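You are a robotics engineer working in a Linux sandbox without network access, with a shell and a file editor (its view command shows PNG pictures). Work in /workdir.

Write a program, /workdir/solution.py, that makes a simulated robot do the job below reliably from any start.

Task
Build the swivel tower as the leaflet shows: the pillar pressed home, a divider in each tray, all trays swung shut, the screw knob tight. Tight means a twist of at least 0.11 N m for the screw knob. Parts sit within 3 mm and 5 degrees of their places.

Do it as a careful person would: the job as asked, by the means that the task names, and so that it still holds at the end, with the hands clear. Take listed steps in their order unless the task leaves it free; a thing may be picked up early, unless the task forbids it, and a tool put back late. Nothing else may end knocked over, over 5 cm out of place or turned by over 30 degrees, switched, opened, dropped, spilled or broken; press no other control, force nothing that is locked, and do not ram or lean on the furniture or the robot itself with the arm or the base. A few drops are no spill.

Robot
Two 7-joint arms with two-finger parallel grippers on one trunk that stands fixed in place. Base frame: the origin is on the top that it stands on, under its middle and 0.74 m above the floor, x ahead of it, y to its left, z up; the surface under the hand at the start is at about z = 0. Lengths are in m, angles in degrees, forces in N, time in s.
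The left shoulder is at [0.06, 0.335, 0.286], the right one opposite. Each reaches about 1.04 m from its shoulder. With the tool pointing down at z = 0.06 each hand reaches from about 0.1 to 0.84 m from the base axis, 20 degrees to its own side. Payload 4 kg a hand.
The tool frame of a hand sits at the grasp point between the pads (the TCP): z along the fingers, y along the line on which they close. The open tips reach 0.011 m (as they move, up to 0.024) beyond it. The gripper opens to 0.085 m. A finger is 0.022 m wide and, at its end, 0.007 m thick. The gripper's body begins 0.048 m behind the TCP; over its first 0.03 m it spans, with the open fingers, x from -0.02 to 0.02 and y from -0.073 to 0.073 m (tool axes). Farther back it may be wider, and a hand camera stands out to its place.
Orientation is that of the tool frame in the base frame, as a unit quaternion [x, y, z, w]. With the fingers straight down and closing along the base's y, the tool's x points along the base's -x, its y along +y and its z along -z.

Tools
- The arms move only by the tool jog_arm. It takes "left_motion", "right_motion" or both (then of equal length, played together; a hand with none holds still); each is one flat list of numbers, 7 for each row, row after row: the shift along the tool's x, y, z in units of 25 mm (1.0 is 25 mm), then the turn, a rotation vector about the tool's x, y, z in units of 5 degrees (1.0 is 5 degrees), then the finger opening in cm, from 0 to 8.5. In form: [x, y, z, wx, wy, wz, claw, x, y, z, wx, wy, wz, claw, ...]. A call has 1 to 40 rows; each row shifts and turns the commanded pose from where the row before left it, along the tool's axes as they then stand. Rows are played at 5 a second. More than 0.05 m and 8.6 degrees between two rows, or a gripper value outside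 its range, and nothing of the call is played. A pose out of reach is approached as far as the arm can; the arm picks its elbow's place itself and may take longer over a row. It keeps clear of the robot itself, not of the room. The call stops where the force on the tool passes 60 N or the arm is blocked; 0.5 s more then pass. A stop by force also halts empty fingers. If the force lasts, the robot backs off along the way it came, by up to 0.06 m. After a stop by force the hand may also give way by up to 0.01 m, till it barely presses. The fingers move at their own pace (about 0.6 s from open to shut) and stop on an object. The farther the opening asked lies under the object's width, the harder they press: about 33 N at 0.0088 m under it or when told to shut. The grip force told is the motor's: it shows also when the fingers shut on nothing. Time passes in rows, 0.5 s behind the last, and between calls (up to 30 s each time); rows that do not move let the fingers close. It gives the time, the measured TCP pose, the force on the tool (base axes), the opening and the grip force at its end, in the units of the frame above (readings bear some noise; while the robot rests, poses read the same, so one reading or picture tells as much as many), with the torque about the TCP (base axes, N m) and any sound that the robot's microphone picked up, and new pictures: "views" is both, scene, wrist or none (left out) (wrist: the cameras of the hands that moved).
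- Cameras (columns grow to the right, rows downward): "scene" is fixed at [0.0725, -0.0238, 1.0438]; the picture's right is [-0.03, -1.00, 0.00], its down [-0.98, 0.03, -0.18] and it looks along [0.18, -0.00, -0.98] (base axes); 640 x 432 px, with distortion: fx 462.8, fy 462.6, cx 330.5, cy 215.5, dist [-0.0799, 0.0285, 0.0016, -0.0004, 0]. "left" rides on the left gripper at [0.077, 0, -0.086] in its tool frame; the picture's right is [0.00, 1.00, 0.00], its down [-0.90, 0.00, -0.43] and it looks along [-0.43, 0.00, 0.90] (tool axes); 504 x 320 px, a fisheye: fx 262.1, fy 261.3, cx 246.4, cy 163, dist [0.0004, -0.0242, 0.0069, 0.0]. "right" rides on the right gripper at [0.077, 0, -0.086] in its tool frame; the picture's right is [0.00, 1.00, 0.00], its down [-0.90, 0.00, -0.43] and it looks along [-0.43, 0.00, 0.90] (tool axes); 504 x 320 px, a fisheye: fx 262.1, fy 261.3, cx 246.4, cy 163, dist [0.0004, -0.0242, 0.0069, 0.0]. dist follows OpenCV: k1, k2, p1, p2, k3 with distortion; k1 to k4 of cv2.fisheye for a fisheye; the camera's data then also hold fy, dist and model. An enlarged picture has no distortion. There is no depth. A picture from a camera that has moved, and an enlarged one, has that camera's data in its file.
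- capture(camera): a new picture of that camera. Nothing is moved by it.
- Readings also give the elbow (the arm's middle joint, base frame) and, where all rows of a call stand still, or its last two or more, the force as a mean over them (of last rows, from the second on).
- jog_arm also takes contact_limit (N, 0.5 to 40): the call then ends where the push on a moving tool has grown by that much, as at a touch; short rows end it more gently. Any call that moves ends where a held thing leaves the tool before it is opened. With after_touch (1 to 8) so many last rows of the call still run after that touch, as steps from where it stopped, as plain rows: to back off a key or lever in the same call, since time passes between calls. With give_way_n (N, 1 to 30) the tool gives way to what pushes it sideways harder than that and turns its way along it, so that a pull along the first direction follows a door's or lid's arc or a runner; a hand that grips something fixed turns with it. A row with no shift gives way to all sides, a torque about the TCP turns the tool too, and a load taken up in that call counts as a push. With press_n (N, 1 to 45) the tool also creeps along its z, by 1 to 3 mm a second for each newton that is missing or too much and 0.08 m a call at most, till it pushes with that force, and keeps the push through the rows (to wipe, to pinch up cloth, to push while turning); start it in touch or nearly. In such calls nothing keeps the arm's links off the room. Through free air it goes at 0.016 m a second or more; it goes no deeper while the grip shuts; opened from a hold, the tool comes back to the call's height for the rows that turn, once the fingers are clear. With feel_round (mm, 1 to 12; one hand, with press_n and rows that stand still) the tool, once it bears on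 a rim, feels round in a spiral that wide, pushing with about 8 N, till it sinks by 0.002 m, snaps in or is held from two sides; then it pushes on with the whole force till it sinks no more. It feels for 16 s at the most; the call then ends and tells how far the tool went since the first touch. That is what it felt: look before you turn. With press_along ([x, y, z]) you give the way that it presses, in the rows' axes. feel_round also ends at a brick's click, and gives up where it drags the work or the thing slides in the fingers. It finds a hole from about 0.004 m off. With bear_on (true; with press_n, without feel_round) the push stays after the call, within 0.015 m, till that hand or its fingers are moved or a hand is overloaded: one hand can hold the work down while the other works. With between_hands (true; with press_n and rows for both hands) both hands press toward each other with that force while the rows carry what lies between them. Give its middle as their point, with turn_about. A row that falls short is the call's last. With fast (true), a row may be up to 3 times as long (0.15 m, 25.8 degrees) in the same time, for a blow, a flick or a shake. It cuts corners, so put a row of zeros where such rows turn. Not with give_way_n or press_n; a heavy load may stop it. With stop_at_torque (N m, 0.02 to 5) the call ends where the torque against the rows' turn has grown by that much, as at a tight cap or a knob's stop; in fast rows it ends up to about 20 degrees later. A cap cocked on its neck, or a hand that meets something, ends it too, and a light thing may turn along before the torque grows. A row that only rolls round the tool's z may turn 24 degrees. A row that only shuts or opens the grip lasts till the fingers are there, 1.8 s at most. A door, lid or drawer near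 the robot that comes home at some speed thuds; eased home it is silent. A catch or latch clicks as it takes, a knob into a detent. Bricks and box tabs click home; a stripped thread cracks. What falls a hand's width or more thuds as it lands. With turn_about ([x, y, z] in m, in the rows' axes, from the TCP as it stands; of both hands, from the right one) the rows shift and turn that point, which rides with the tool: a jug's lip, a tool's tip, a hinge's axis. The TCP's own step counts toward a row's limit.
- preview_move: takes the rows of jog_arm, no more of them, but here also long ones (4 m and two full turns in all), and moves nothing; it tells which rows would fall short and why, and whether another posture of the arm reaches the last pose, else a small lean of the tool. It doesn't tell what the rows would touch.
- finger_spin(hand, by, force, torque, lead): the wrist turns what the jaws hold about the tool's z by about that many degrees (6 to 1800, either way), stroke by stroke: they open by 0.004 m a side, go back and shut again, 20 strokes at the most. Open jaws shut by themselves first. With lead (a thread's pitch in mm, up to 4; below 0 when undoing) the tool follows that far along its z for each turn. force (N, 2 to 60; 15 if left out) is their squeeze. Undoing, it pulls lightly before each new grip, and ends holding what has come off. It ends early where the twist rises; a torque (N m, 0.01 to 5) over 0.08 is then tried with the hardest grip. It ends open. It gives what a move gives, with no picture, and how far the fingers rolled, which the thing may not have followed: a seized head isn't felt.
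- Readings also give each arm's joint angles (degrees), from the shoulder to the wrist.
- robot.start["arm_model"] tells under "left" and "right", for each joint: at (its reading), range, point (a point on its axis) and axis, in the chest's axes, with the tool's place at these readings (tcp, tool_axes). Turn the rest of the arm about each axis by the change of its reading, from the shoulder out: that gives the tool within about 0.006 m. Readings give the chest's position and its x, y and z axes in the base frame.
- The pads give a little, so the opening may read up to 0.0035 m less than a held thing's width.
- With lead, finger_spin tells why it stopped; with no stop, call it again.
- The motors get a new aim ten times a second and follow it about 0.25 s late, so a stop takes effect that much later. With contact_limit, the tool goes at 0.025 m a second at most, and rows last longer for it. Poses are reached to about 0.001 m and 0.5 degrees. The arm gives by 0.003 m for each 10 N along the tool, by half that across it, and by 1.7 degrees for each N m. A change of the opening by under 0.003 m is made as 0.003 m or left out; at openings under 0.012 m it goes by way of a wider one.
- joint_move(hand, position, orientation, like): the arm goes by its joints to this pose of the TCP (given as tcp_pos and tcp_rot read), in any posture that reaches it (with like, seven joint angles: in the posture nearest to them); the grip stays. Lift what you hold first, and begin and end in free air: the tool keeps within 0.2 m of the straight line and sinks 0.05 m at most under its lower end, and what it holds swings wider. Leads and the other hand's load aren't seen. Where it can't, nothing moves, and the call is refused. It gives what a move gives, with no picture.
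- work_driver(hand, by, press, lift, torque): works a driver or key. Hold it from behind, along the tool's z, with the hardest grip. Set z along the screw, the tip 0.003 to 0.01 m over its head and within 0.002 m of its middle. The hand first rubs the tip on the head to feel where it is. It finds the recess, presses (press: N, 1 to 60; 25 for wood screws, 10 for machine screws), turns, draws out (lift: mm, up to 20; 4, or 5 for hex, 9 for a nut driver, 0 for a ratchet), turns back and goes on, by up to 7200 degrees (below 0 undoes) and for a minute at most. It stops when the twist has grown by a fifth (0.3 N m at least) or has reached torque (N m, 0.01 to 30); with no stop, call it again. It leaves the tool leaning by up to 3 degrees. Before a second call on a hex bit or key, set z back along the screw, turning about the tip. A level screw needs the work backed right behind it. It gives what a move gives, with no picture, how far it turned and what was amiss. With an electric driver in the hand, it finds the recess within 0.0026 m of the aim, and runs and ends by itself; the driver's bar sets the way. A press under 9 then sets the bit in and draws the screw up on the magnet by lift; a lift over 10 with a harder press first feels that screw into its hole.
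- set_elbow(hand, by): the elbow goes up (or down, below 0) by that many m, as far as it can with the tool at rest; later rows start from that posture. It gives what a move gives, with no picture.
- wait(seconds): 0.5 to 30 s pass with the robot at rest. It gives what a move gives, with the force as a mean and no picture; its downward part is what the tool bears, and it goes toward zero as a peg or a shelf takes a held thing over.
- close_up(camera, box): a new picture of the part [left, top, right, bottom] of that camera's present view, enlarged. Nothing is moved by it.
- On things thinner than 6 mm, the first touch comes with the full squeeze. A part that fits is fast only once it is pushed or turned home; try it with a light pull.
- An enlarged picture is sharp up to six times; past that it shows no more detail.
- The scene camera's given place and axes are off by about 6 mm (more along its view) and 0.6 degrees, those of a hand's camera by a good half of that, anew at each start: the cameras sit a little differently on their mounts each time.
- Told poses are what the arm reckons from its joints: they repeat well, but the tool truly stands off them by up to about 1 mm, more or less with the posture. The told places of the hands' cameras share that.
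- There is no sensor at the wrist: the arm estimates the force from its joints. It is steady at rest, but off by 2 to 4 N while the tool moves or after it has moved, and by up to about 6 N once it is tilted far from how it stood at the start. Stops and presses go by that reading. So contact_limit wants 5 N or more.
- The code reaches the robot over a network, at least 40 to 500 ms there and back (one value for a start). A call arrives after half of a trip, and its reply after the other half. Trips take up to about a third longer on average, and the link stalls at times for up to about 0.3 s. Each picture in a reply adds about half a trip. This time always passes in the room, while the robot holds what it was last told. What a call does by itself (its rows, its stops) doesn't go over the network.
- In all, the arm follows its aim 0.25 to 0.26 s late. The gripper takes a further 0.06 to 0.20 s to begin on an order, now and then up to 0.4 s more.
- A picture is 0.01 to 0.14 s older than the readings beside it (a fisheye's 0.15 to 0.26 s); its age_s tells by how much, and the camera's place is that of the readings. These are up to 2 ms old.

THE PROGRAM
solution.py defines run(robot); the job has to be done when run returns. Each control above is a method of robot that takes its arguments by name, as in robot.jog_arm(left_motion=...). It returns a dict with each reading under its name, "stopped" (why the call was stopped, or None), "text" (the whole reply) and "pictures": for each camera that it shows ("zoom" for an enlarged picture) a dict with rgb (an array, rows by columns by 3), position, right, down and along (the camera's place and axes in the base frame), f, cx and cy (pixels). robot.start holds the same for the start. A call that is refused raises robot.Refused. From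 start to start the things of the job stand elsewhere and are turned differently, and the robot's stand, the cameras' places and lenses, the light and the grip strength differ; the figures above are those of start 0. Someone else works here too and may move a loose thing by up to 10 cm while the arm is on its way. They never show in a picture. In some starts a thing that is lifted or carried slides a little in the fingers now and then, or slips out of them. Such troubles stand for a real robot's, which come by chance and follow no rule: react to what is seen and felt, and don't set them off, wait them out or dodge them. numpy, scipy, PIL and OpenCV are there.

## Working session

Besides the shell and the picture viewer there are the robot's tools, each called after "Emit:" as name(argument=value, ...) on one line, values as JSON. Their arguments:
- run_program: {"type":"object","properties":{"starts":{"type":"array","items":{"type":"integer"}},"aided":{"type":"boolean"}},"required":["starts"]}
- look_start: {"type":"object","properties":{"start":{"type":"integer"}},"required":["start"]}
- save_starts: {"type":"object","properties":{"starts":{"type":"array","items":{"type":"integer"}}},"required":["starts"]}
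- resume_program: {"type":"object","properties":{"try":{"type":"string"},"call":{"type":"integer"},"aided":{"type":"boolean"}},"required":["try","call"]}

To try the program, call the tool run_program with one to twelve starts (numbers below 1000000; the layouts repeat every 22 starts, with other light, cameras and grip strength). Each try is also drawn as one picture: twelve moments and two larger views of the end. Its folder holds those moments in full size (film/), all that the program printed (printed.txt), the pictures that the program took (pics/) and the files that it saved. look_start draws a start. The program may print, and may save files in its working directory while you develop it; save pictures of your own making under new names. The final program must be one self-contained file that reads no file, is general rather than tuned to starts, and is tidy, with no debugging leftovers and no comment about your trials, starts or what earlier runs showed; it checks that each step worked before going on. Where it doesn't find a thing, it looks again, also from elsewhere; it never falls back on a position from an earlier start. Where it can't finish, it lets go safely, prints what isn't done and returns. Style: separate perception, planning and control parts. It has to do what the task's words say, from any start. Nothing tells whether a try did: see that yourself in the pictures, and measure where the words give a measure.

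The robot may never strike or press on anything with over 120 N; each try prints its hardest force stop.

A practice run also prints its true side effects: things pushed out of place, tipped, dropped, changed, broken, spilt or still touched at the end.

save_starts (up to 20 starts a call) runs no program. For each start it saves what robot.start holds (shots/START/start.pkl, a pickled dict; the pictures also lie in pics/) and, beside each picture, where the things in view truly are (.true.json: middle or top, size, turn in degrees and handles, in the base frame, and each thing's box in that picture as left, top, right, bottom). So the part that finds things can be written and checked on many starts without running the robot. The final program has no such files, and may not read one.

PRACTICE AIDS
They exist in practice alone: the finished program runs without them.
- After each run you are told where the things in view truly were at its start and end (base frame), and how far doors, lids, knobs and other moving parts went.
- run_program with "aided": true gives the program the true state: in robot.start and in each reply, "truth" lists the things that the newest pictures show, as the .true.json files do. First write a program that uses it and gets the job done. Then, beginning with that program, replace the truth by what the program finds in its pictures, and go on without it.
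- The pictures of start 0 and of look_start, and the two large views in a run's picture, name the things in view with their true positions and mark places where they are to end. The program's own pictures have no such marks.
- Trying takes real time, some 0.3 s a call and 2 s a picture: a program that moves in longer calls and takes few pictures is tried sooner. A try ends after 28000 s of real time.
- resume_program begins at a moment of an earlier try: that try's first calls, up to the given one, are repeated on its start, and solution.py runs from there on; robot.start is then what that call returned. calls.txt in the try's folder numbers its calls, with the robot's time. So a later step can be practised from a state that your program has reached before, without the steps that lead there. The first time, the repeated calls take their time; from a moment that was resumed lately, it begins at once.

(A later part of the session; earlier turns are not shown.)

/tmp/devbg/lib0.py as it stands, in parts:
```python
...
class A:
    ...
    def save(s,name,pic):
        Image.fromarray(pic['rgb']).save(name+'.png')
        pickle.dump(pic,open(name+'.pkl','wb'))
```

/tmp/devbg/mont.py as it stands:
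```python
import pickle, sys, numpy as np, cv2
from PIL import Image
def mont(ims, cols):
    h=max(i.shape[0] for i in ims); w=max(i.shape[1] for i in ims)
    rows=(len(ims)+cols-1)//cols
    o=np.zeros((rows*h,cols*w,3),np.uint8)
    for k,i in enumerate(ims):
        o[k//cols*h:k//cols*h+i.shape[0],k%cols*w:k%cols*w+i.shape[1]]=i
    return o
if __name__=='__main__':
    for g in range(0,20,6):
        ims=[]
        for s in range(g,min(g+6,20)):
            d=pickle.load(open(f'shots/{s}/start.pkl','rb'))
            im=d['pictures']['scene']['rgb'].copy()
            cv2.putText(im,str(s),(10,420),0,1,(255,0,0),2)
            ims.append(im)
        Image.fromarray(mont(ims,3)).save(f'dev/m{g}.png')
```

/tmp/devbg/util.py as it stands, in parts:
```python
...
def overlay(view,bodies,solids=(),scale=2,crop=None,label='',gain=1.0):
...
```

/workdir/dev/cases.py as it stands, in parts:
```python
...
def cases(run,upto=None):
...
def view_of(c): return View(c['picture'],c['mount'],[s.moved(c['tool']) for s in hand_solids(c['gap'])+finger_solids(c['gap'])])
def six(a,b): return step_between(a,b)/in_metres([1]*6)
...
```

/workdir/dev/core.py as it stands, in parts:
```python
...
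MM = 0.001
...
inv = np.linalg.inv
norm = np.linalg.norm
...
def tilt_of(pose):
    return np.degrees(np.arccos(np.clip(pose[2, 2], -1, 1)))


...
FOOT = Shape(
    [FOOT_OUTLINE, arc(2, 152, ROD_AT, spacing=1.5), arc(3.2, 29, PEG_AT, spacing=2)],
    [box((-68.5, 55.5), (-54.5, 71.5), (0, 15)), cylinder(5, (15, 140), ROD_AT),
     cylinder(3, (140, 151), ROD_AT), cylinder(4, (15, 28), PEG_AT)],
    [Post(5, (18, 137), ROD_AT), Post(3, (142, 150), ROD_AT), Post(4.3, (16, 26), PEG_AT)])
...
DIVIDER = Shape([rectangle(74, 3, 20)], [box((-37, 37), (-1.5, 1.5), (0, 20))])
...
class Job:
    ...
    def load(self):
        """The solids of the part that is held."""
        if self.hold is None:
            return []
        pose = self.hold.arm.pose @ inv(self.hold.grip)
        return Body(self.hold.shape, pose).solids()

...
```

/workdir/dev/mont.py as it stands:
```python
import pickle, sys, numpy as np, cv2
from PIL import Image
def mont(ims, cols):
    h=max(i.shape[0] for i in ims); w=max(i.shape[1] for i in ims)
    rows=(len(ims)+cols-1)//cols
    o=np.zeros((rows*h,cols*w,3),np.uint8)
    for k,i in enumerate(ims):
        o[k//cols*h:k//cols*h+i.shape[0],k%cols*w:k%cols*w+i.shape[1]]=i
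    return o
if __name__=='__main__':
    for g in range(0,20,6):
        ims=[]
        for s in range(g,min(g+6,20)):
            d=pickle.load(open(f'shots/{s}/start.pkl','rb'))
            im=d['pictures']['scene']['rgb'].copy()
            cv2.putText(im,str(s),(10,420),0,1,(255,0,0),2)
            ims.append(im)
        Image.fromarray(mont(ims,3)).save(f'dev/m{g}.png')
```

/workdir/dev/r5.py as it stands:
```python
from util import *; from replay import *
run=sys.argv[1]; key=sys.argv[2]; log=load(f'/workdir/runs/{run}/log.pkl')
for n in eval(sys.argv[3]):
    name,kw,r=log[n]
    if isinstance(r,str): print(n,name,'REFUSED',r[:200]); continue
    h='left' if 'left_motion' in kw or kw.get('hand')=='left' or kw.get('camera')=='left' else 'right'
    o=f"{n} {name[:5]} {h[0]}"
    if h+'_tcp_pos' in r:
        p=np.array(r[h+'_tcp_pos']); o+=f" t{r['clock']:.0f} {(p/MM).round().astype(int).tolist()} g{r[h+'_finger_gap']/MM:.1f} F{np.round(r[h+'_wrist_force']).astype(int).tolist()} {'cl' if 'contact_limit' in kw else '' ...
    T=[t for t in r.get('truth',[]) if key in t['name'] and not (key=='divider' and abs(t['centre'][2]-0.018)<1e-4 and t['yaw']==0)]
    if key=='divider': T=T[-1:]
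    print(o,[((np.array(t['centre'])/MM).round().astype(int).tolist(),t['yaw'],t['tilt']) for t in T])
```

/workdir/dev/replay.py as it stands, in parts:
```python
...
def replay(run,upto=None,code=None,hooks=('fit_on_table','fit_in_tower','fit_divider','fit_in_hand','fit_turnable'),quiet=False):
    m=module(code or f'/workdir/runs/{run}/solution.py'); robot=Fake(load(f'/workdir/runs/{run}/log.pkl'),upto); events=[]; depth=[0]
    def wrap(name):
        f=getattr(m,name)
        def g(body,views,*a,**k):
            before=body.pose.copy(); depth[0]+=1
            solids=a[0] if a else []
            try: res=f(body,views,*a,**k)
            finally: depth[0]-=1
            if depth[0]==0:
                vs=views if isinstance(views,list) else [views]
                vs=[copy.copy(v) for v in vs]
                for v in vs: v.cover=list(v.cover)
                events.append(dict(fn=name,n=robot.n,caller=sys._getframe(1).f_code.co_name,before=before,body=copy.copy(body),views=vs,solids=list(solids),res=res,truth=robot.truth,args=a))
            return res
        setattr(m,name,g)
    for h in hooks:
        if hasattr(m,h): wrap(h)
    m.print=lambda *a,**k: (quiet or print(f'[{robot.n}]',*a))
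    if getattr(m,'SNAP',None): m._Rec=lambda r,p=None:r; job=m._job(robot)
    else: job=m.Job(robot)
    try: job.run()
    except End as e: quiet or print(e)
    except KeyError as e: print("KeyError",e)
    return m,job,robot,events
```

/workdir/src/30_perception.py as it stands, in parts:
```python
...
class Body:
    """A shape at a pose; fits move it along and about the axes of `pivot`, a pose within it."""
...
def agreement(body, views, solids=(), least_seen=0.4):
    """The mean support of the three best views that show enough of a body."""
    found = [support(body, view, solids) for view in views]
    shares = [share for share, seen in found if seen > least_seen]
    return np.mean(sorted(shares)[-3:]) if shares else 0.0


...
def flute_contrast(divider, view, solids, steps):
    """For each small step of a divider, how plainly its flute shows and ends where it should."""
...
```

View /workdir/dev/v.png

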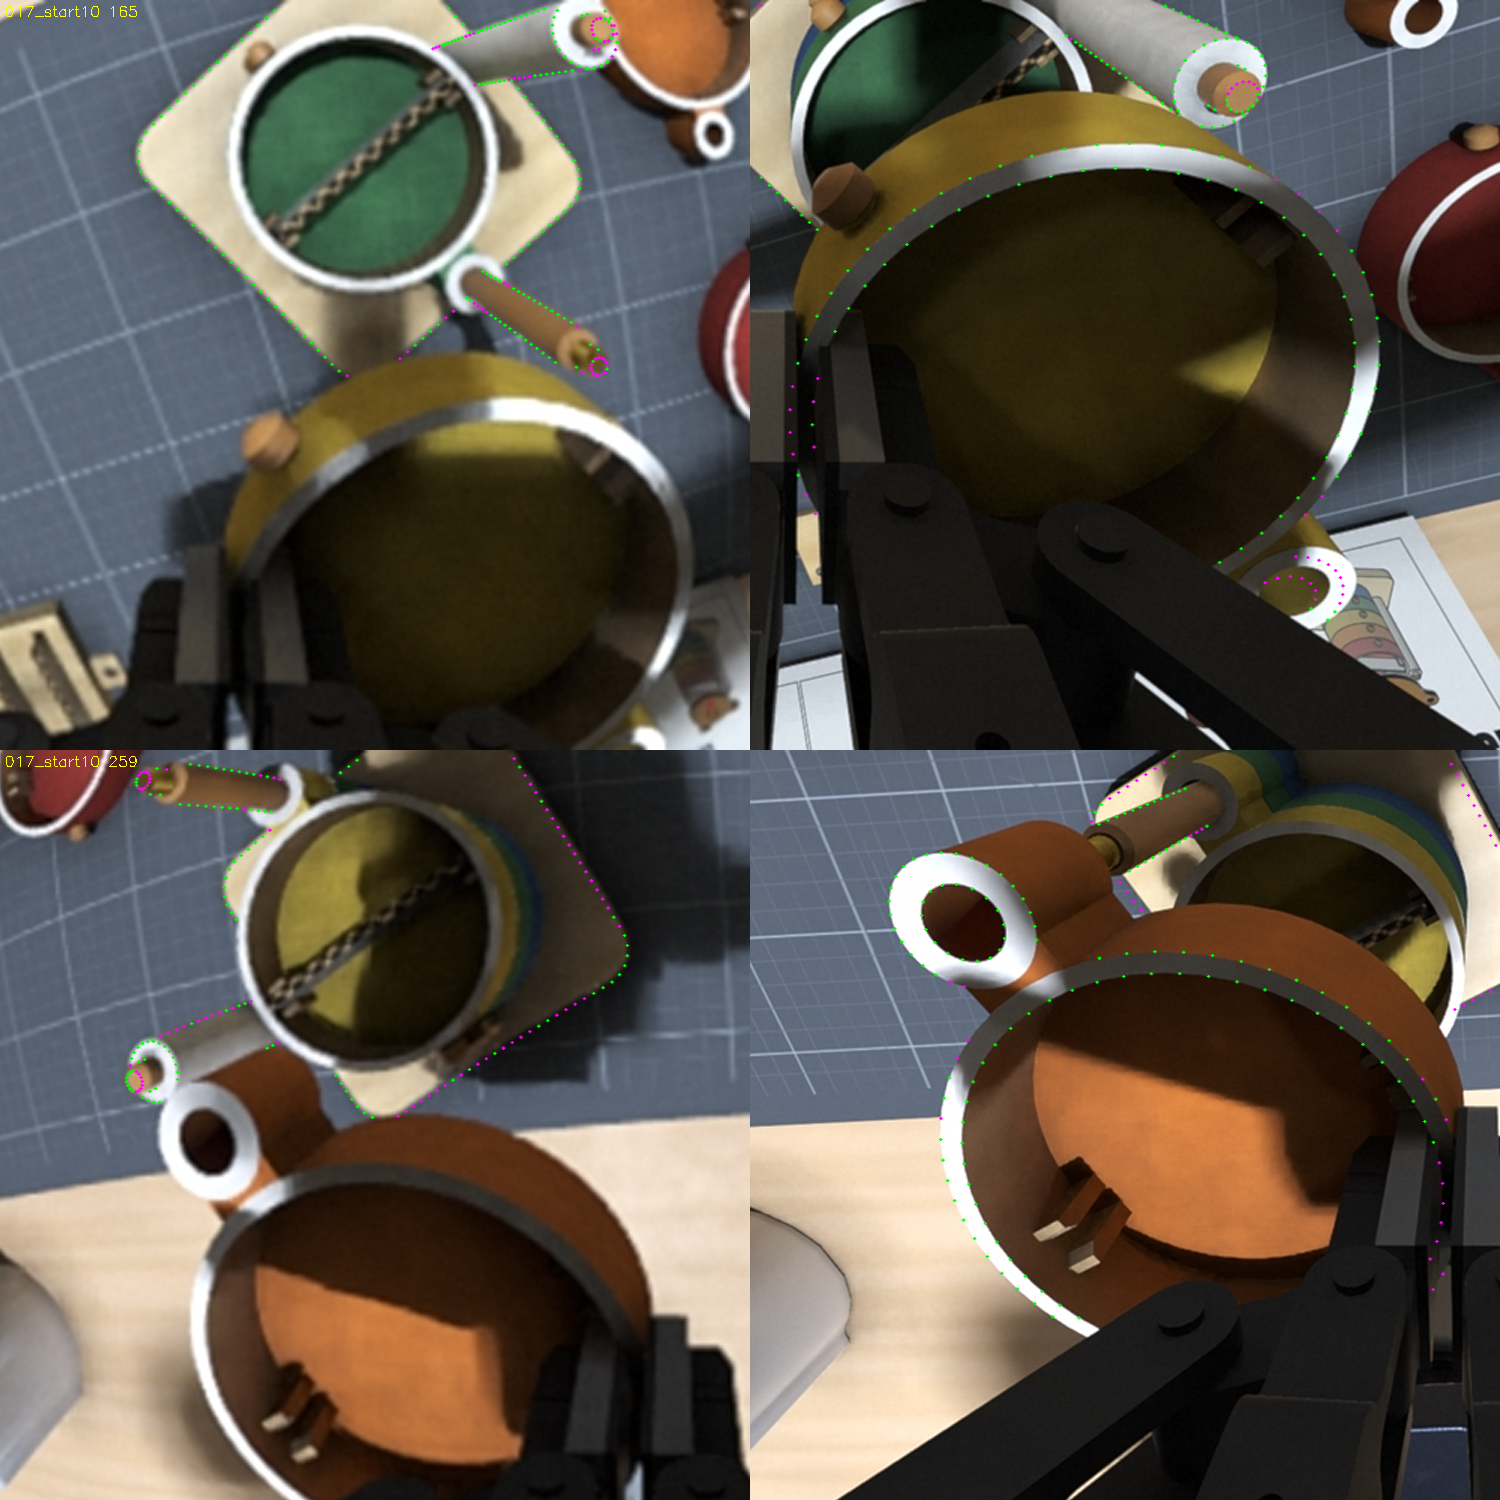

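View /workdir/dev/v1.png

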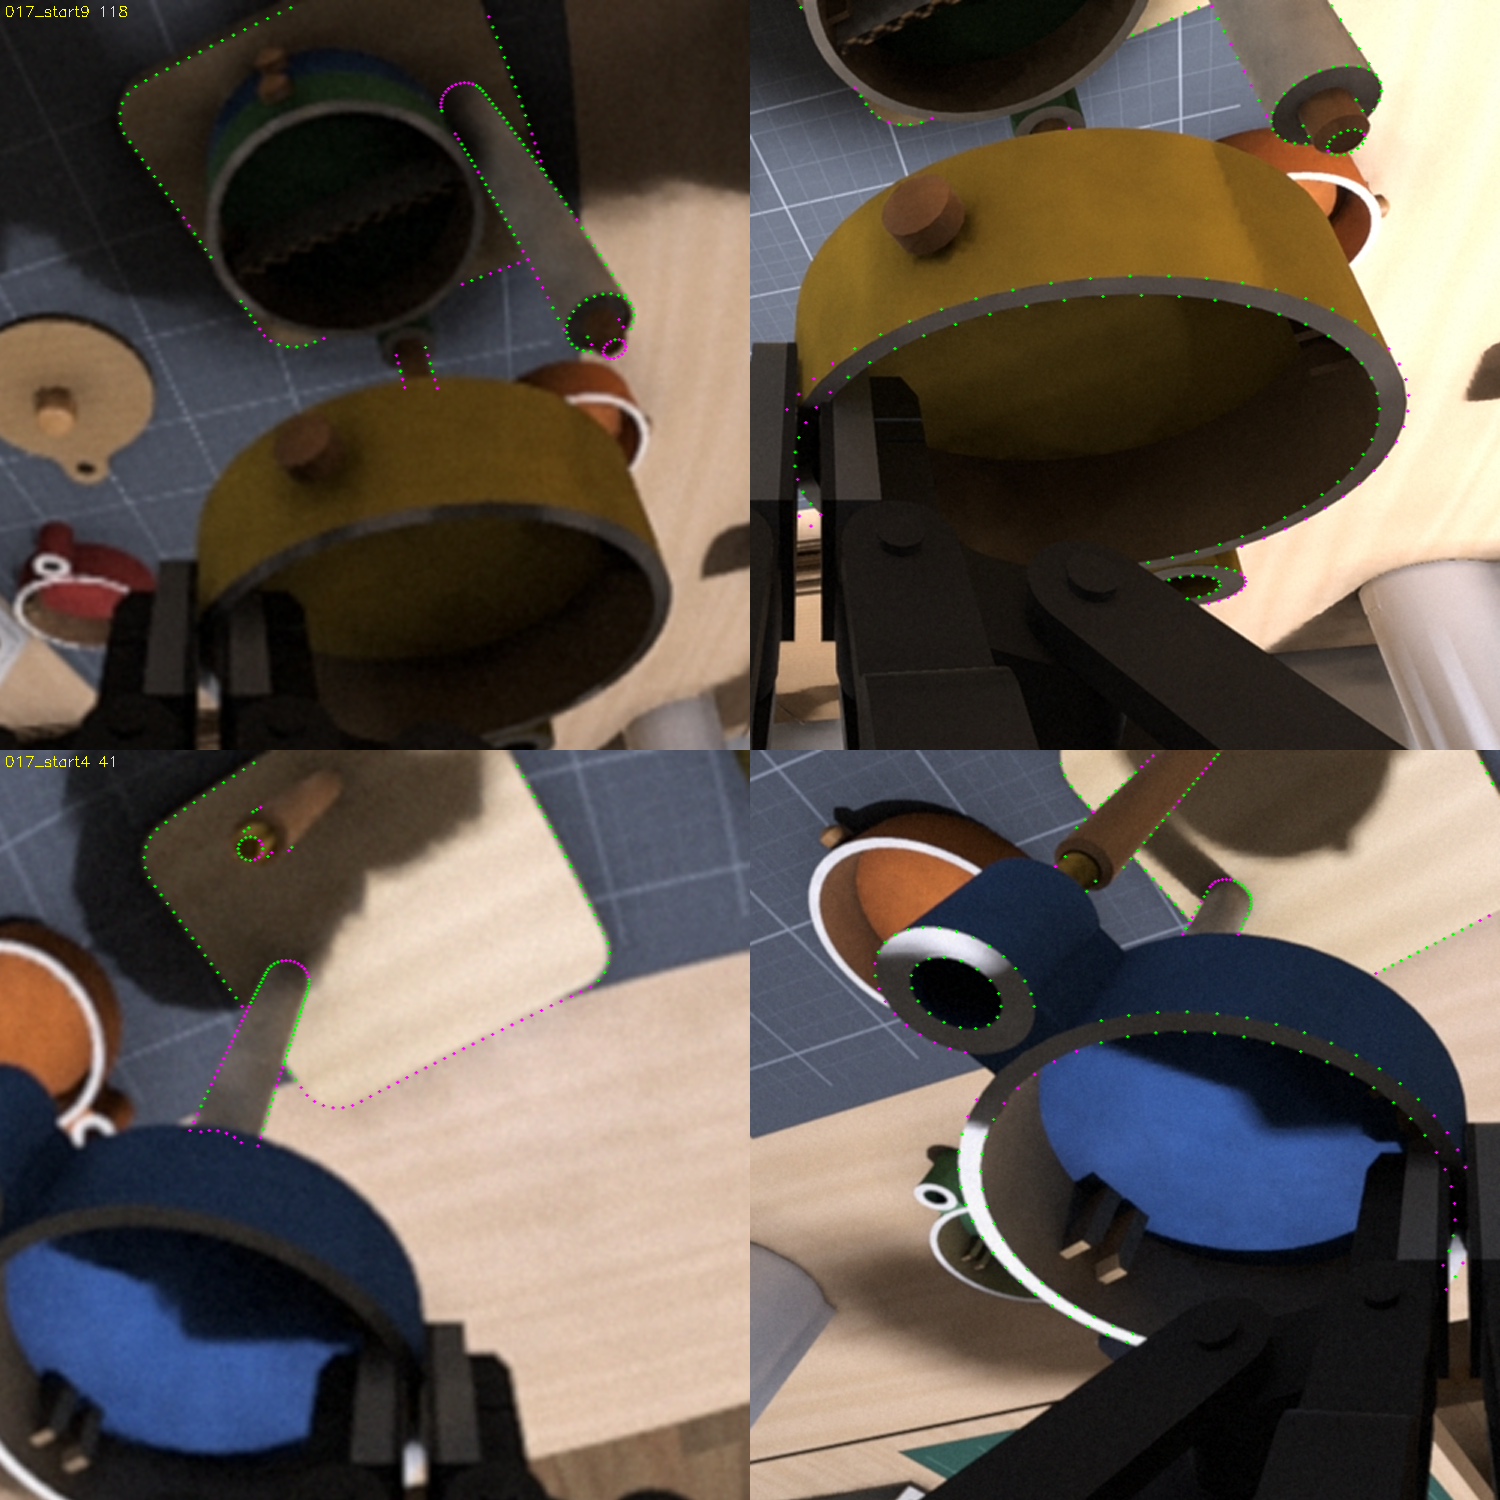

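```bash
cd /workdir/dev; python r5.py 017_start1 divider 'range(66,78)'; python r5.py 017_start4 divider 'range(63,68)';  python r5.py 017_start8 divider 'range(103,108)'; python r5.py 017_start10 divider 'range(220,237)'; python r5.py 017_start8 lid 'range(247,254)'; python - <<'EOF'
from util import *; from replay import *
log=load('/workdir/runs/017_start7/log.pkl')
for n in range(184,190):
    name,kw,r=log[n]
    print(n,name,{k:(np.round(v,3).tolist() if not isinstance(v,str) and len(v)<9 else '..') for k,v in kw.items() if hasattr(v,'__len__')}, r if isinstance(r,str) else {k:r[k] for k in r if 'joint' in k or 'tcp_pos' in k})
EOF
```

```text
66 captu l [([167, -139, 188], 168.0, 0)]
67 jog_a l t133 [189, -103, 85] g3.3 F[-1, 1, -1]    [([174, -100, 60], 168.0, 0)]
68 close l [([174, -100, 60], 168.0, 0)]
69 jog_a l t135 [188, -103, 82] g3.3 F[0, 2, -1]    [([176, -100, 56], 167.0, 4)]
70 jog_a l t138 [189, -103, 66] g3.3 F[-1, 2, 0] cl nd): the force on the tool changed  [([175, -100, 40], 167.0, 1)]
71 jog_a l t139 [189, -103, 66] g3.3 F[-1, 2, 0]    [([175, -100, 40], 167.0, 1)]
72 jog_a l t140 [189, -102, 96] g3.3 F[-1, 1, 0] cl   [([175, -100, 70], 167.0, 1)]
73 jog_a l t142 [189, -103, 213] g3.3 F[-2, 2, -1]    [([174, -100, 188], 167.0, 1)]
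74 jog_a l t143 [179, -142, 213] g3.3 F[-1, 2, -1]    [([165, -139, 187], 167.0, 1)]
75 captu l [([165, -139, 187], 167.0, 1)]
76 jog_a l t146 [191, -102, 85] g3.3 F[0, 1, 0]    [([176, -99, 59], 168.0, 1)]
77 close l [([176, -99, 59], 168.0, 1)]
63 close l [([200, -128, 59], 101.0, 0)]
64 jog_a l t119 [203, -143, 82] g3.2 F[2, 0, 0]    [([201, -130, 56], 102.0, 5)]
65 jog_a l t120 [203, -143, 82] g3.2 F[1, 0, 0]    [([201, -130, 56], 102.0, 5)]
66 jog_a l t123 [202, -144, 65] g3.2 F[0, 1, 0] cl nd): the force on the tool changed  [([200, -130, 40], 102.0, 1)]
67 jog_a l t124 [202, -144, 65] g3.2 F[0, 1, 0]    [([200, -130, 40], 102.0, 1)]
103 close l [([197, -117, 84], -177.0, 0)]
104 jog_a l t228 [213, -115, 106] g3.2 F[0, 2, 2]    [([199, -116, 79], -177.0, 4)]
105 jog_a l t231 [213, -114, 78] g3.2 F[0, 1, 1] cl   [([198, -116, 53], -176.0, 0)]
106 close l [([198, -116, 53], -176.0, 0)]
107 jog_a l t233 [213, -115, 78] g3.2 F[0, 0, 2]    [([198, -116, 53], -176.0, 0)]
220 captu l [([204, -14, 187], 117.0, 1)]
221 jog_a l t381 [247, -11, 132] g3.2 F[0, 0, 1]    [([239, 2, 106], 117.0, 1)]
222 close l [([239, 2, 106], 117.0, 0)]
223 jog_a l t383 [244, -7, 131] g3.2 F[1, -1, -1]    [([237, 6, 104], 117.0, 3)]
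224 jog_a l t386 [244, -8, 121] g3.2 F[0, 1, 1] cl d): the force on the tool changed   [([236, 6, 95], 117.0, 1)]
225 jog_a l t387 [245, -8, 121] g3.2 F[0, 1, 1]    [([237, 5, 95], 117.0, 1)]
226 jog_a l t388 [244, -8, 151] g3.2 F[0, 0, 0] cl   [([236, 6, 125], 117.0, 1)]
227 jog_a l t390 [244, -8, 215] g3.2 F[0, 1, 0]    [([236, 6, 189], 117.0, 1)]
228 jog_a l t391 [209, -26, 214] g3.2 F[2, 0, 1]    [([201, -12, 188], 117.0, 1)]
229 captu l [([201, -12, 188], 117.0, 1)]
230 jog_a l t393 [243, -4, 135] g3.2 F[1, -1, 2]    [([235, 10, 109], 116.0, 1)]
231 close l [([235, 10, 109], 116.0, 1)]
232 jog_a l t395 [240, -3, 131] g3.2 F[1, -1, 2]    [([234, 9, 104], 115.0, 4)]
233 jog_a l t398 [241, -4, 104] g3.2 F[1, -2, 2] cl   [([233, 10, 78], 115.0, 1)]
234 close l [([233, 10, 78], 115.0, 1)]
235 jog_a l t400 [242, -2, 104] g3.2 F[-2, -2, 1] cl   [([235, 11, 78], 116.0, 0)]
236 jog_a l t401 [242, -2, 103] g11.9 F[-1, 0, 2]    [([235, 11, 76], 116.0, 0)]
247 jog_a r t503 [-130, -659, 320] g12.0 F[1, 0, 1]    [([365, -117, 12], -5.0, 0)]
248 jog_a l t506 [373, -130, 93] g36.0 F[1, 1, 0]    [([365, -117, 12], -5.0, 0)]
249 close l [([365, -117, 12], -5.0, 0)]
250 jog_a l t508 [372, -130, 56] g36.0 F[0, 2, 0]    [([351, -170, 12], -6.0, 0)]
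251 jog_a l t510 [373, -130, 34] g36.0 F[1, 2, -1] cl   [([351, -170, 12], -6.0, 0)]
252 jog_a l t512 [373, -130, 34] g0.0 F[1, 2, -1]    [([351, -170, 12], -6.0, 0)]
253 jog_a l t513 [373, -130, 34] g0.0 F[1, 2, -1]    [([351, -170, 12], -6.0, 0)]
184 jog_arm {'right_motion': [0.0, -0.0, 0.0, -0.0, 0.0, -0.0, 0.0]} {'left_tcp_pos': [0.4397, 0.3301, 0.3203], 'left_joint angles': [46.7, 14.3, 60.2, 94.2, -12.8, 79.0, -16.5], 'right_tcp_pos': [0.4807, -0.3116, 0.0433], 'right_joint angles': [-20.7, 43.2, -34.6, 110.0, -141.6, -38.9, 142.0], "right joints allow a turn about the tool's z of": [340.0, -60.0]}
185 jog_arm {'right_motion': '..'} {'left_tcp_pos': [0.4397, 0.3301, 0.3203], 'left_joint angles': [46.7, 14.3, 60.2, 94.2, -12.8, 79.0, -16.5], 'right_tcp_pos': [0.4804, -0.3116, 0.0597], 'right_joint angles': [-22.0, 41.6, -36.5, 109.4, -143.0, -41.3, 143.1], "right joints allow a turn about the tool's z of": [340.0, -60.0]}
186 jog_arm {'right_motion': '..'} {'left_tcp_pos': [0.4397, 0.3301, 0.3203], 'left_joint angles': [46.7, 14.3, 60.2, 94.2, -12.8, 79.0, -16.5], 'right_tcp_pos': [0.4809, -0.3113, 0.0898], 'right_joint angles': [-23.5, 38.5, -38.8, 108.0, -146.6, -45.3, 146.2], "right joints allow a turn about the tool's z of": [340.0, -60.0]}
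187 jog_arm {'right_motion': '..'} {'left_tcp_pos': [0.4397, 0.33, 0.3203], 'left_joint angles': [46.7, 14.3, 60.2, 94.2, -12.8, 79.0, -16.5], 'right_tcp_pos': [0.4804, -0.3113, 0.2093], 'right_joint angles': [-34.5, 31.8, -56.3, 98.4, -151.1, -65.6, 149.4], "right joints allow a turn about the tool's z of": [340.0, -60.0]}
188 joint_move {'hand': '..', 'position': [0.213, -0.122, 0.212], 'like': [53.408, 0.616, 0.0, 125.384, -0.001, 53.991, 40.617], 'orientation': [0.682, 0.731, -0.0, 0.0]} it found no way there; nothing moved
189 jog_arm {'right_motion': '..'} {'left_tcp_pos': [0.4397, 0.3301, 0.3203], 'left_joint angles': [46.7, 14.3, 60.2, 94.2, -12.8, 79.0, -16.5], 'right_tcp_pos': [0.4803, -0.3115, 0.2095], 'right_joint angles': [-34.6, 31.8, -56.3, 98.4, -151.1, -65.6, 149.5], "right joints allow a turn about the tool's z of": [340.0, -60.0]}
```

```bash
cd /workdir/dev; python - <<'EOF'
from util import *; from replay import *
for run in sorted(__import__('glob').glob('/workdir/runs/01[07]_start*')):
  log=load(run+'/log.pkl'); prev=log[0][2]
  for n,(name,kw,r) in enumerate(log):
    if name=='joint_move':
        h=kw['hand']; print(run[-9:],n,h[0],np.round(prev[h+'_joint angles']).astype(int),'like',np.round(kw['like']).astype(int),'REFUSED' if isinstance(r,str) else (np.abs(np.array(r[h+'_joint angles'])-kw['like']).max().round(),round(r['clock']-prev['clock'])))
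    if isinstance(r,dict) and 'left_tcp_pos' in r:
        for h in ('left','right'):
            if r[h+'_joint angles'][5]*prev[h+'_joint angles'][5]<0: print('  FLIP',run[-9:],n,name,h,np.round(prev[h+'_joint angles']),np.round(r[h+'_joint angles']),prev[h+'_tcp_pos'],r[h+'_tcp_pos'])
        prev=r
EOF
```

```text
10_start0 10 r [-97 -52 -49  96 -42 116 -48] like [  26   26    0   92    0   62 -116] (np.float64(0.0), 17)
10_start0 59 l [ 50  58 -32  60  55  67 -90] like [ 42  33   0  84 -21  77 129] (np.float64(4.0), 12)
10_start0 161 r [ 35  36 -60  84  31  78 -23] like [ 43   5   0 110   0  65 126] (np.float64(7.0), 8)
0_start12 10 r [-112  -53  -48   96  -42  118  -47] like [ -20   10    0   93    0   77 -119] (np.float64(5.0), 15)
0_start12 60 l [ 48  61 -41  59  62  71 -92] like [ 47  33   0  85 -22  76 127] (np.float64(3.0), 12)
0_start12 82 r [  54   44  -37   62   25   80 -145] like [ 48   5   0 117   0  58  90] (np.float64(5.0), 13)
10_start2 10 l [-107  -52  -48   96  -42  117  -47] like [   0   10    0   93    0   77 -119] (np.float64(1.0), 14)
10_start2 39 l [  57   29  -29   86   14   68 -143] like [ 54  16   0 102   0  62  61] (np.float64(2.0), 11)
10_start2 165 l [ 42  41 -36  68  23  78 -62] like [ 60  11   0 109   0  60 111] (np.float64(2.0), 10)
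10_start2 199 l [ 77  17  44 119 -40  63 -49] like [-60  10   0  93   0  77 -79] (np.float64(4.0), 8)
10_start2 303 l [ 11  21 -74  90  21  84 -23] like [ 64   8   0  92   0  80 110] (np.float64(2.0), 8)
10_start5 31 l [   6   20  -54  110   19   59 -135] like [82 28  0 86  0 65 -9] (np.float64(2.0), 7)
10_start5 212 r [-19  30 -53  92  25  70 -40] like [57 19  0 97  0 65 23] (np.float64(2.0), 4)
17_start1 10 r [-116  -53  -48   96  -42  118  -47] like [   0   10    0   93    0   77 -119] (np.float64(1.0), 11)
17_start1 86 l [ 85  39  41  84 -37  88 -25] like [-40  10   0  93   0  77 -46] (np.float64(4.0), 8)
17_start1 96 r [  44   49  -58   64   40   85 -130] like [ 57  -5   0 126   0  59  52] (np.float64(3.0), 10)
17_start1 120 l [ 55  60 -26  51  48  68 -85] like [ 58  38   0  75 -17  85 138] (np.float64(4.0), 12)
17_start1 174 r [-85  38  69  71 -35  93  80] like [ 73  30   0 103   0  47  66] (np.float64(4.0), 9)
7_start10 11 l [-109    2 -116   96    2   85 -119] like [  48   37    0   73    0   71 -123] (np.float64(1.0), 8)
7_start10 96 r [ -50   16   66   94  -15   79 -103] like [  75   42    0   75  -13   59 -108] (np.float64(0.0), 7)
7_start10 160 l [ 46  36 -30  75  18  74 -18] like [ 59  23   0  91   0  65 140] (np.float64(5.0), 9)
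7_start10 279 r [ 15  25 -66 114  26  58 -96] like [  4  22   0 115   0  42  -4] (np.float64(1.0), 6)
17_start3 10 r [-104    3 -113   96    2   85 -120] like [ -20   10    0   93    0   77 -119] (np.float64(2.0), 22)
17_start3 39 l [ 56  41 -40  71  25  77 -99] like [49 21  0 95  0 64 28] (np.float64(2.0), 8)
17_start3 83 r [  53   42  -41   68   26   79 -146] like [ 40  13   0 107   0  60  79] (np.float64(4.0), 12)
17_start3 107 l [ 73  57  15  57  18  55 -75] like [ 29  12   0 121 -41  48 107] (np.float64(4.0), 10)
17_start3 207 r [ 25  49 -41  68  31  74 -34] like [ 49  16   0 107   0  57 148] (np.float64(2.0), 10)
17_start3 258 r [ 52  15   3 106   0  59 146] like [  -2   38    0   88    0   54 -103] (np.float64(2.0), 15)
17_start3 268 r [   0   31    3   79   -2   70 -101] like [ 49   2   0 120   0  57  85] (np.float64(10.0), 10)
17_start4 18 l [ 68  55  67  30 -53 110 -99] like [  76   18    0   83    0   79 -118] (np.float64(0.0), 4)
17_start4 51 r [113 -55  49  97  44 117  49] like [-40  10   0  93   0  77 120] (np.float64(3.0), 9)
17_start6 10 r [ 99  43  95  70 -46 108 -81] like [  20   10    0   93    0   77 -119] (np.float64(2.0), 20)
17_start6 12 l [-104   29  -96   89   28   94   87] like [ 21  24   0  95   0  61 114] (np.float64(1.0), 7)
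17_start6 54 l [ 103    9   47   93   -7   81 -101] like [ -24  -19    0  115    0   84 -108] (np.float64(1.0), 8)
17_start6 59 l [  7 -21  19 116   7  84 -12] like [-24 -19   0 115   0  84 112] (np.float64(4.0), 8)
17_start6 96 l [  37  -28   32  116   14   88 -140] like [-24 -19   0 115   0  84   2] (np.float64(0.0), 9)
17_start6 133 l [114  11  62  93 -10  82 -97] like [ -24  -19    0  115    0   84 -108] (np.float64(1.0), 9)
17_start6 138 l [  7 -21  19 116   7  85 -12] like [-24 -19   0 115   0  84 112] (np.float64(4.0), 8)
17_start6 175 l [  37  -28   32  116   14   88 -141] like [-24 -19   0 115   0  84   2] (np.float64(0.0), 9)
17_start6 212 l [114  11  62  93 -10  82 -97] like [ -24  -19    0  115    0   84 -108] (np.float64(1.0), 9)
17_start6 217 l [  8 -22  19 116   7  85 -12] like [-24 -19   0 115   0  84 112] (np.float64(3.0), 8)
17_start7 10 r [-112    2 -116   96    2   85 -118] like [ -20   10    0   93    0   77 -119] (np.float64(2.0), 23)
17_start7 38 l [  46   41  -46   74   29   76 -123] like [ 52  16   0 103   0  61   6] (np.float64(1.0), 8)
  FLIP 17_start7 62 jog_arm left [-12.  16. -61. 126. -13.  23.  52.] [ 24.  33. -34. 136.  -3. -10.  40.] [0.2857, -0.0007, 0.2138] [0.2493, -0.037, 0.0853]
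  FLIP 17_start7 70 jog_arm left [ 23.  34. -35. 136.  -7. -10.  44.] [  7.  16. -51. 127. -11.  17.  42.] [0.2497, -0.0402, 0.0836] [0.2487, -0.0398, 0.1978]
17_start7 81 r [ 51  49 -55  64  38  85  -4] like [ 42  16   0 102   0  62  80] (np.float64(3.0), 5)
17_start7 105 l [ 59  59 -18  56  50  63 -89] like [ 39   8   0 127 -45  32  83] (np.float64(1.0), 10)
  FLIP 17_start7 108 jog_arm left [ 39.   8.   0. 127. -44.  32.  83.] [ 14.  33. -49. 135. -62.  -9.  99.] [0.2854, -0.0001, 0.2135] [0.2495, -0.0371, 0.1092]
  FLIP 17_start7 110 jog_arm left [ 14.  33. -49. 135. -62.  -9.  99.] [ 31.  27. -27. 132. -70.   2. 102.] [0.2495, -0.0371, 0.1092] [0.248, -0.0391, 0.1055]
  FLIP 17_start7 111 jog_arm left [ 31.  27. -27. 132. -70.   2. 102.] [ 11.  44. -56. 136. -53. -22.  93.] [0.248, -0.0391, 0.1055] [0.249, -0.0387, 0.0786]
  FLIP 17_start7 116 jog_arm left [ 12.  35. -51. 135. -60. -11.  97.] [ 40.  10. -11. 129. -46.  22.  77.] [0.2485, -0.0403, 0.1085] [0.2489, -0.0404, 0.197]
  FLIP 17_start7 139 jog_arm right [-4. 12. 46. 94. -9. 78. 78.] [ -4.  24. -17. 139. -44. -17.  36.] [0.351, -0.5745, 0.3204] [0.4688, -0.2854, 0.1043]
17_start7 188 r [ -34   32  -56   98 -151  -66  149] like [ 53   1   0 125   0  54  41] REFUSED
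17_start7 192 r [ -35   32  -56   98 -151  -66  150] like [ 53   1   0 125   0  54  41] REFUSED
17_start7 196 r [ -35   32  -56   98 -151  -66  150] like [ 53   1   0 125   0  54  41] REFUSED
17_start7 200 r [ -35   32  -57   98 -151  -66  150] like [ 53   1   0 125   0  54  41] REFUSED
17_start7 202 r [ -35   32  -57   98 -151  -66  150] like [ 53   1   0 125   0  54  41] REFUSED
17_start7 204 r [ -35   32  -57   98 -151  -66  150] like [ 53   1   0 125   0  54  41] REFUSED
17_start8 28 r [121 -55  49  97  44 117  50] like [-60  10   0  93   0  77 120] (np.float64(3.0), 11)
17_start8 58 l [ 51  58 -31  59  54  67 -89] like [ 55  37   0  77 -20  80 129] (np.float64(3.0), 12)
17_start8 123 r [-92  26 -77  92  26  83  78] like [ -3  25   0 115 -12  49 141] (np.float64(0.0), 5)
17_start8 246 r [ 72   1  16 128  -1  51 -55] like [-120   10    0   93    0   77  -58] (np.float64(6.0), 12)
  FLIP 17_start9 48 jog_arm right [-13.  16.  -9. 116.   2.  71.  -9.] [ -56.   32.  -45.  136.  -50.  -15. -106.] [0.287, -0.351, 0.1975] [0.468, -0.4342, 0.1047]
  FLIP 17_start9 55 jog_arm right [ -57.   37.  -47.  137.  -47.  -20. -108.] [ -0.  22.  -3. 107.   6.  81.   8.] [0.4684, -0.4329, 0.0898] [0.3108, -0.35, 0.2123]
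17_start9 67 l [101  45 105  78 -46 109 -74] like [  20   10    0   93    0   77 -119] (np.float64(3.0), 8)
  FLIP 17_start9 89 jog_arm right [  1.   7.   3. 123. -10.  57. -38.] [-64.  36. -51. 134. -64. -16. -87.] [0.3179, -0.2894, 0.1975] [0.4677, -0.46, 0.1042]
  FLIP 17_start9 96 jog_arm right [-65.  41. -54. 134. -60. -22. -90.] [  4.  21.   4. 107.   4.  81.  10.] [0.4679, -0.4596, 0.0905] [0.3078, -0.3518, 0.2136]
```

```bash
cd /workdir/dev; sed -i 's/    except KeyError as e: print("KeyError",e)/    except (KeyError,RuntimeError) as e: print("Error",e)/' replay.py; export OMP_NUM_THREADS=1; (python cases.py 017_start{1,3,4,10} & python cases.py 017_start{7,8,9}; wait); cat > t29.py <<'EOF'
from cases import *
R={}
for s in (1,3,4,7,8,9,10):
    prev=None
    for c in cases(f'017_start{s}'):
        k=c['caller']
        if k=='measure_hold' and prev and prev['caller']=='measure_hold' and prev['shape']==c['shape'] and c['n']-prev['n']<6: k='tipped'
        prev=c; res=c['res']; v=view_of(c)
        if c['shape']=='DIVIDER': res=flute_contrast(Body(DIVIDER,c['after'],c['pivot']),v,c['solids'],np.zeros((1,6)))[0]
        elif c['caller']=='measure_hold': res=agreement(Body(globals()[c['shape']],c['after']),[v],[],0.08)
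        R.setdefault((c['shape'],k),[]).append((round(float(res),2),s,c['n'],round(tilt_of(inv(c['before'])@c['after']),1)))
for k,v in sorted(R.items()):
    v.sort(); print(k,len(v),'median',v[len(v)//2][0],'low',[x[:3] for x in v[:5]],'tilts',[(float(x[3]),)+x[1:3] for x in sorted(v,key=lambda x:-x[3])[:3]] if k[1] in('tipped','measure_hold','inspect') else '')
EOF
python t29.py
```

```text
Error no divider finder yet
('DIVIDER', 'inspect') 28 median 0.54 low [(0.5, 4, 81), (0.5, 4, 124), (0.5, 7, 71), (0.51, 1, 85), (0.51, 4, 177)] tilts [(0.0, 4, 81), (0.0, 4, 124), (0.0, 7, 71)]
('DIVIDER', 'look_again') 30 median 0.58 low [(0.06, 10, 282), (0.55, 7, 54), (0.55, 7, 98), (0.55, 7, 140), (0.55, 7, 181)] tilts 
('DIVIDER', 'measure_hold') 32 median 0.35 low [(0.22, 10, 143), (0.23, 3, 190), (0.26, 10, 86), (0.26, 10, 231), (0.27, 4, 169)] tilts [(0.5, 10, 143), (0.5, 10, 231), (0.5, 10, 222)]
('DIVIDER', 'tipped') 29 median 0.35 low [(0.13, 3, 193), (0.14, 8, 106), (0.25, 7, 112), (0.26, 4, 212), (0.27, 4, 252)] tilts [(1.0, 3, 193), (0.5, 4, 212), (0.5, 8, 116)]
('KNOB', 'inspect') 4 median 0.85 low [(0.7, 4, 294), (0.82, 8, 308), (0.85, 3, 280), (0.87, 1, 290)] tilts [(0.0, 4, 294), (0.0, 8, 308), (0.0, 3, 280)]
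('KNOB', 'look_again') 5 median 0.72 low [(0.64, 3, 261), (0.7, 1, 274), (0.72, 4, 278), (0.81, 8, 292), (0.89, 8, 280)] tilts 
('KNOB', 'measure_hold') 4 median 0.82 low [(0.72, 4, 287), (0.79, 3, 273), (0.82, 1, 283), (0.82, 8, 301)] tilts [(0.0, 4, 287), (0.0, 3, 273), (0.0, 1, 283)]
('LID', 'inspect') 4 median 0.8 low [(0.74, 4, 276), (0.77, 1, 271), (0.8, 8, 277), (0.82, 3, 257)] tilts [(0.9, 3, 257), (0.8, 1, 271), (0.6, 8, 277)]
('LID', 'look_again') 6 median 0.82 low [(0.09, 8, 258), (0.81, 1, 255), (0.82, 8, 249), (0.82, 8, 261), (0.83, 4, 260)] tilts 
('LID', 'measure_hold') 4 median 0.72 low [(0.7, 4, 269), (0.7, 8, 270), (0.72, 1, 264), (0.8, 3, 250)] tilts [(1.0, 4, 269), (0.6, 8, 270), (0.4, 1, 264)]
('LID', 'tipped') 4 median 0.73 low [(0.67, 8, 273), (0.68, 4, 272), (0.73, 1, 267), (0.8, 3, 253)] tilts [(0.7, 8, 273), (0.2, 4, 272), (0.2, 3, 253)]
('PILLAR', 'inspect') 7 median 0.77 low [(0.66, 7, 29), (0.73, 3, 29), (0.77, 4, 30), (0.77, 9, 27), (0.8, 8, 27)] tilts [(0.3, 7, 29), (0.3, 9, 27), (0.2, 10, 30)]
('PILLAR', 'look_again') 7 median 0.73 low [(0.63, 7, 13), (0.67, 8, 11), (0.69, 3, 13), (0.73, 4, 11), (0.74, 1, 20)] tilts 
('PILLAR', 'measure_hold') 7 median 0.79 low [(0.65, 7, 22), (0.69, 3, 22), (0.77, 4, 23), (0.79, 1, 29), (0.81, 10, 23)] tilts [(0.5, 7, 22), (0.4, 3, 22), (0.4, 9, 20)]
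('TRAY', 'inspect') 30 median 0.84 low [(0.66, 4, 197), (0.67, 1, 234), (0.69, 10, 278), (0.72, 1, 153), (0.72, 7, 137)] tilts [(0.5, 4, 50), (0.4, 1, 195), (0.4, 7, 95)]
('TRAY', 'look_again') 39 median 0.9 low [(0.03, 10, 42), (0.84, 7, 74), (0.87, 1, 89), (0.87, 9, 29), (0.87, 10, 33)] tilts 
('TRAY', 'measure_hold') 41 median 0.75 low [(0.35, 9, 151), (0.36, 9, 144), (0.36, 9, 158), (0.36, 9, 165), (0.47, 10, 175)] tilts [(4.5, 10, 184), (4.4, 10, 175), (3.8, 9, 144)]
('TRAY', 'tipped') 31 median 0.81 low [(0.38, 10, 168), (0.62, 9, 41), (0.64, 1, 147), (0.64, 4, 191), (0.66, 9, 82)] tilts [(4.0, 10, 168), (1.5, 9, 41), (1.2, 9, 82)]
('tower', '<lambda>') 452 median 0.58 low [(0.04, 3, 349), (0.05, 1, 356), (0.05, 3, 351), (0.05, 8, 374), (0.06, 1, 354)] tilts 
```

```bash
cd /workdir/dev; cat > t30.py <<'EOF'
from cases import *
ims=[]
for s,n in ((10,282),(8,106),(3,193),(8,258),(10,42),(3,349)):
    c=[c for c in cases(f'017_start{s}') if c['n']==n][0]; v=view_of(c); sh=globals().get(c['shape'],FOOT)
    ims.append(overlay(v,[Body(sh,c['before'])],c['solids'],scale=1,label=f'{s} {n} '+c['caller']))
    print(s,n,(c['before'][:3,3]/MM).round(),[(t['name'],t['centre'],t['yaw']) for t in c['truth'] if norm(np.array(t['centre'][:2])-c['before'][:2,3])<0.04])
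save(ims,3)
EOF
python t30.py; python r5.py 017_start8 lid 'range(254,262)'
```

```text
10 282 [ 432. -304.    8.] []
8 106 [ 197. -117.   43.] [('tower foot', [0.189, -0.107, 0.076], 2.0), ('blue round tray', [0.195, -0.11, 0.027], 2.0), ('white divider', [0.195, -0.116, 0.028], -178.0), ('green round tray', [0.196, -0.109, 0.051], 4.0), ('white divider', [0.198, -0.116, 0.053], -176.0)]
3 193 [273. -52.  89.] [('tower foot', [0.261, -0.055, 0.076], 75.0), ('blue round tray', [0.266, -0.05, 0.027], 75.0), ('white divider', [0.272, -0.052, 0.028], -106.0), ('green round tray', [0.265, -0.05, 0.051], 74.0), ('white divider', [0.271, -0.052, 0.052], -105.0), ('yellow round tray', [0.266, -0.05, 0.075], 74.0), ('white divider', [0.272, -0.053, 0.076], -106.0), ('orange round tray', [0.265, -0.05, 0.099], 75.0), ('white divider', [0.272, -0.051, 0.1], 75.0)]
8 258 [ 373. -129.    0.] []
10 42 [  63. -188.    1.] []
3 349 [269. -50.   0.] [('tower foot', [0.258, -0.052, 0.076], 73.0), ('blue round tray', [0.263, -0.048, 0.027], 73.0), ('white divider', [0.269, -0.05, 0.028], -107.0), ('green round tray', [0.262, -0.047, 0.051], 72.0), ('white divider', [0.268, -0.05, 0.052], -108.0), ('yellow round tray', [0.262, -0.047, 0.075], 72.0), ('white divider', [0.268, -0.051, 0.076], -108.0), ('orange round tray', [0.262, -0.047, 0.099], 73.0), ('white divider', [0.268, -0.051, 0.1], 73.0), ('red round tray', [0.262, -0.048, 0.123], 73.0), ('white divider', [0.268, -0.051, 0.124], 73.0), ('tower lid', [0.255, -0.055, 0.148], 73.0)]
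254 jog_a l t514 [373, -130, 34] g36.0 F[1, 2, -1]    [([351, -170, 12], -6.0, 0)]
255 jog_a l t517 [373, -130, 64] g36.0 F[-1, 0, 0] cl   [([351, -170, 12], -6.0, 0)]
256 jog_a l t518 [373, -130, 84] g36.0 F[0, 1, 0]    [([351, -170, 12], -6.0, 0)]
257 jog_a l t520 [372, -130, 94] g36.0 F[1, 1, 1]    [([351, -170, 12], -6.0, 0)]
258 close l [([351, -170, 12], -6.0, 0)]
259 captu l [([351, -170, 12], -6.0, 0)]
260 jog_a l t524 [358, -182, 93] g36.0 F[1, 2, 1]    [([351, -170, 12], -6.0, 0)]
261 close l [([351, -170, 12], -6.0, 0)]
```

View /workdir/dev/v.png

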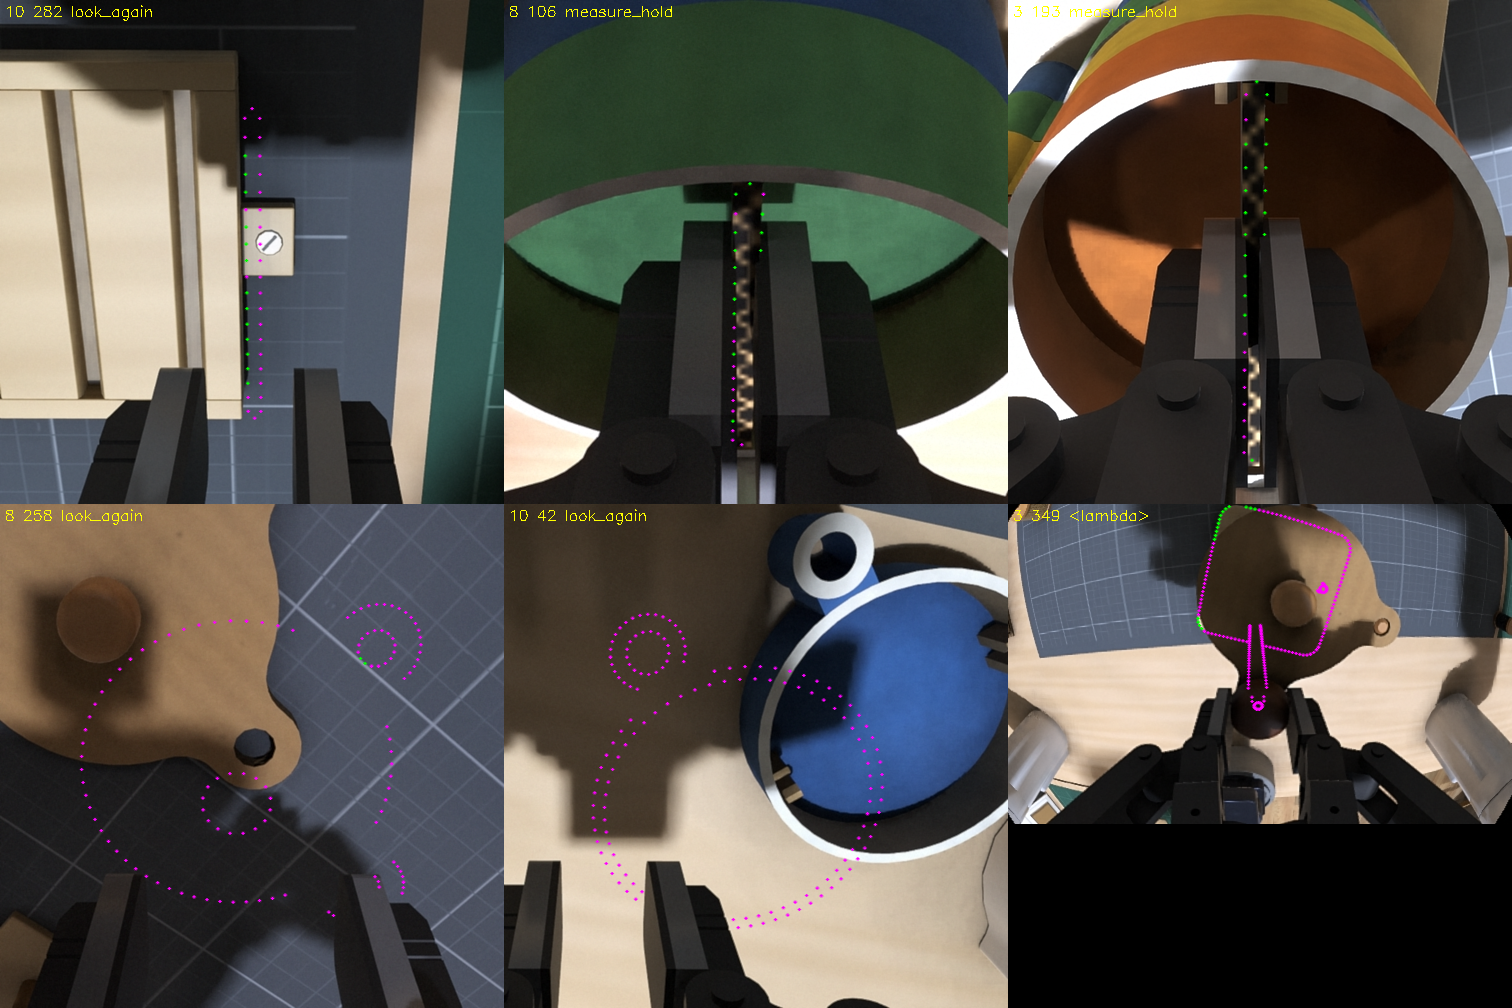

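```bash
cd /workdir/dev; cat > t31.py <<'EOF'
from cases import *
c=[c for c in cases(f'017_start8') if c['n']==106][0]; print(c['res'],six(c['before'],c['after']).round(1))
from replay import *
log=load('/workdir/runs/017_start8/log.pkl'); print(log[105][2]['stopped'],'|',log[105][2]['text'][:300])
EOF
python t31.py
```

```text
False [ 0.9  1.2  0.4  0.  -0.   0. ]
None | clock: 230.9
left_tcp_pos: [0.2133, -0.1145, 0.0783]
left_tcp_rot: [0.977, 0.032, -0.209, 0.007]
left_wrist_force: [0.2, 0.6, 1.4]
left_ft_torque: [0.0, -0.08, -0.08]
left_finger_gap: 0.0032
left_grasp_force: 28.3
left_joint angles: [74.6, 47.3, 29.3, 91.3, -44.1, 69.2, -29.9]
left_elbow: [0.1479, 0
```

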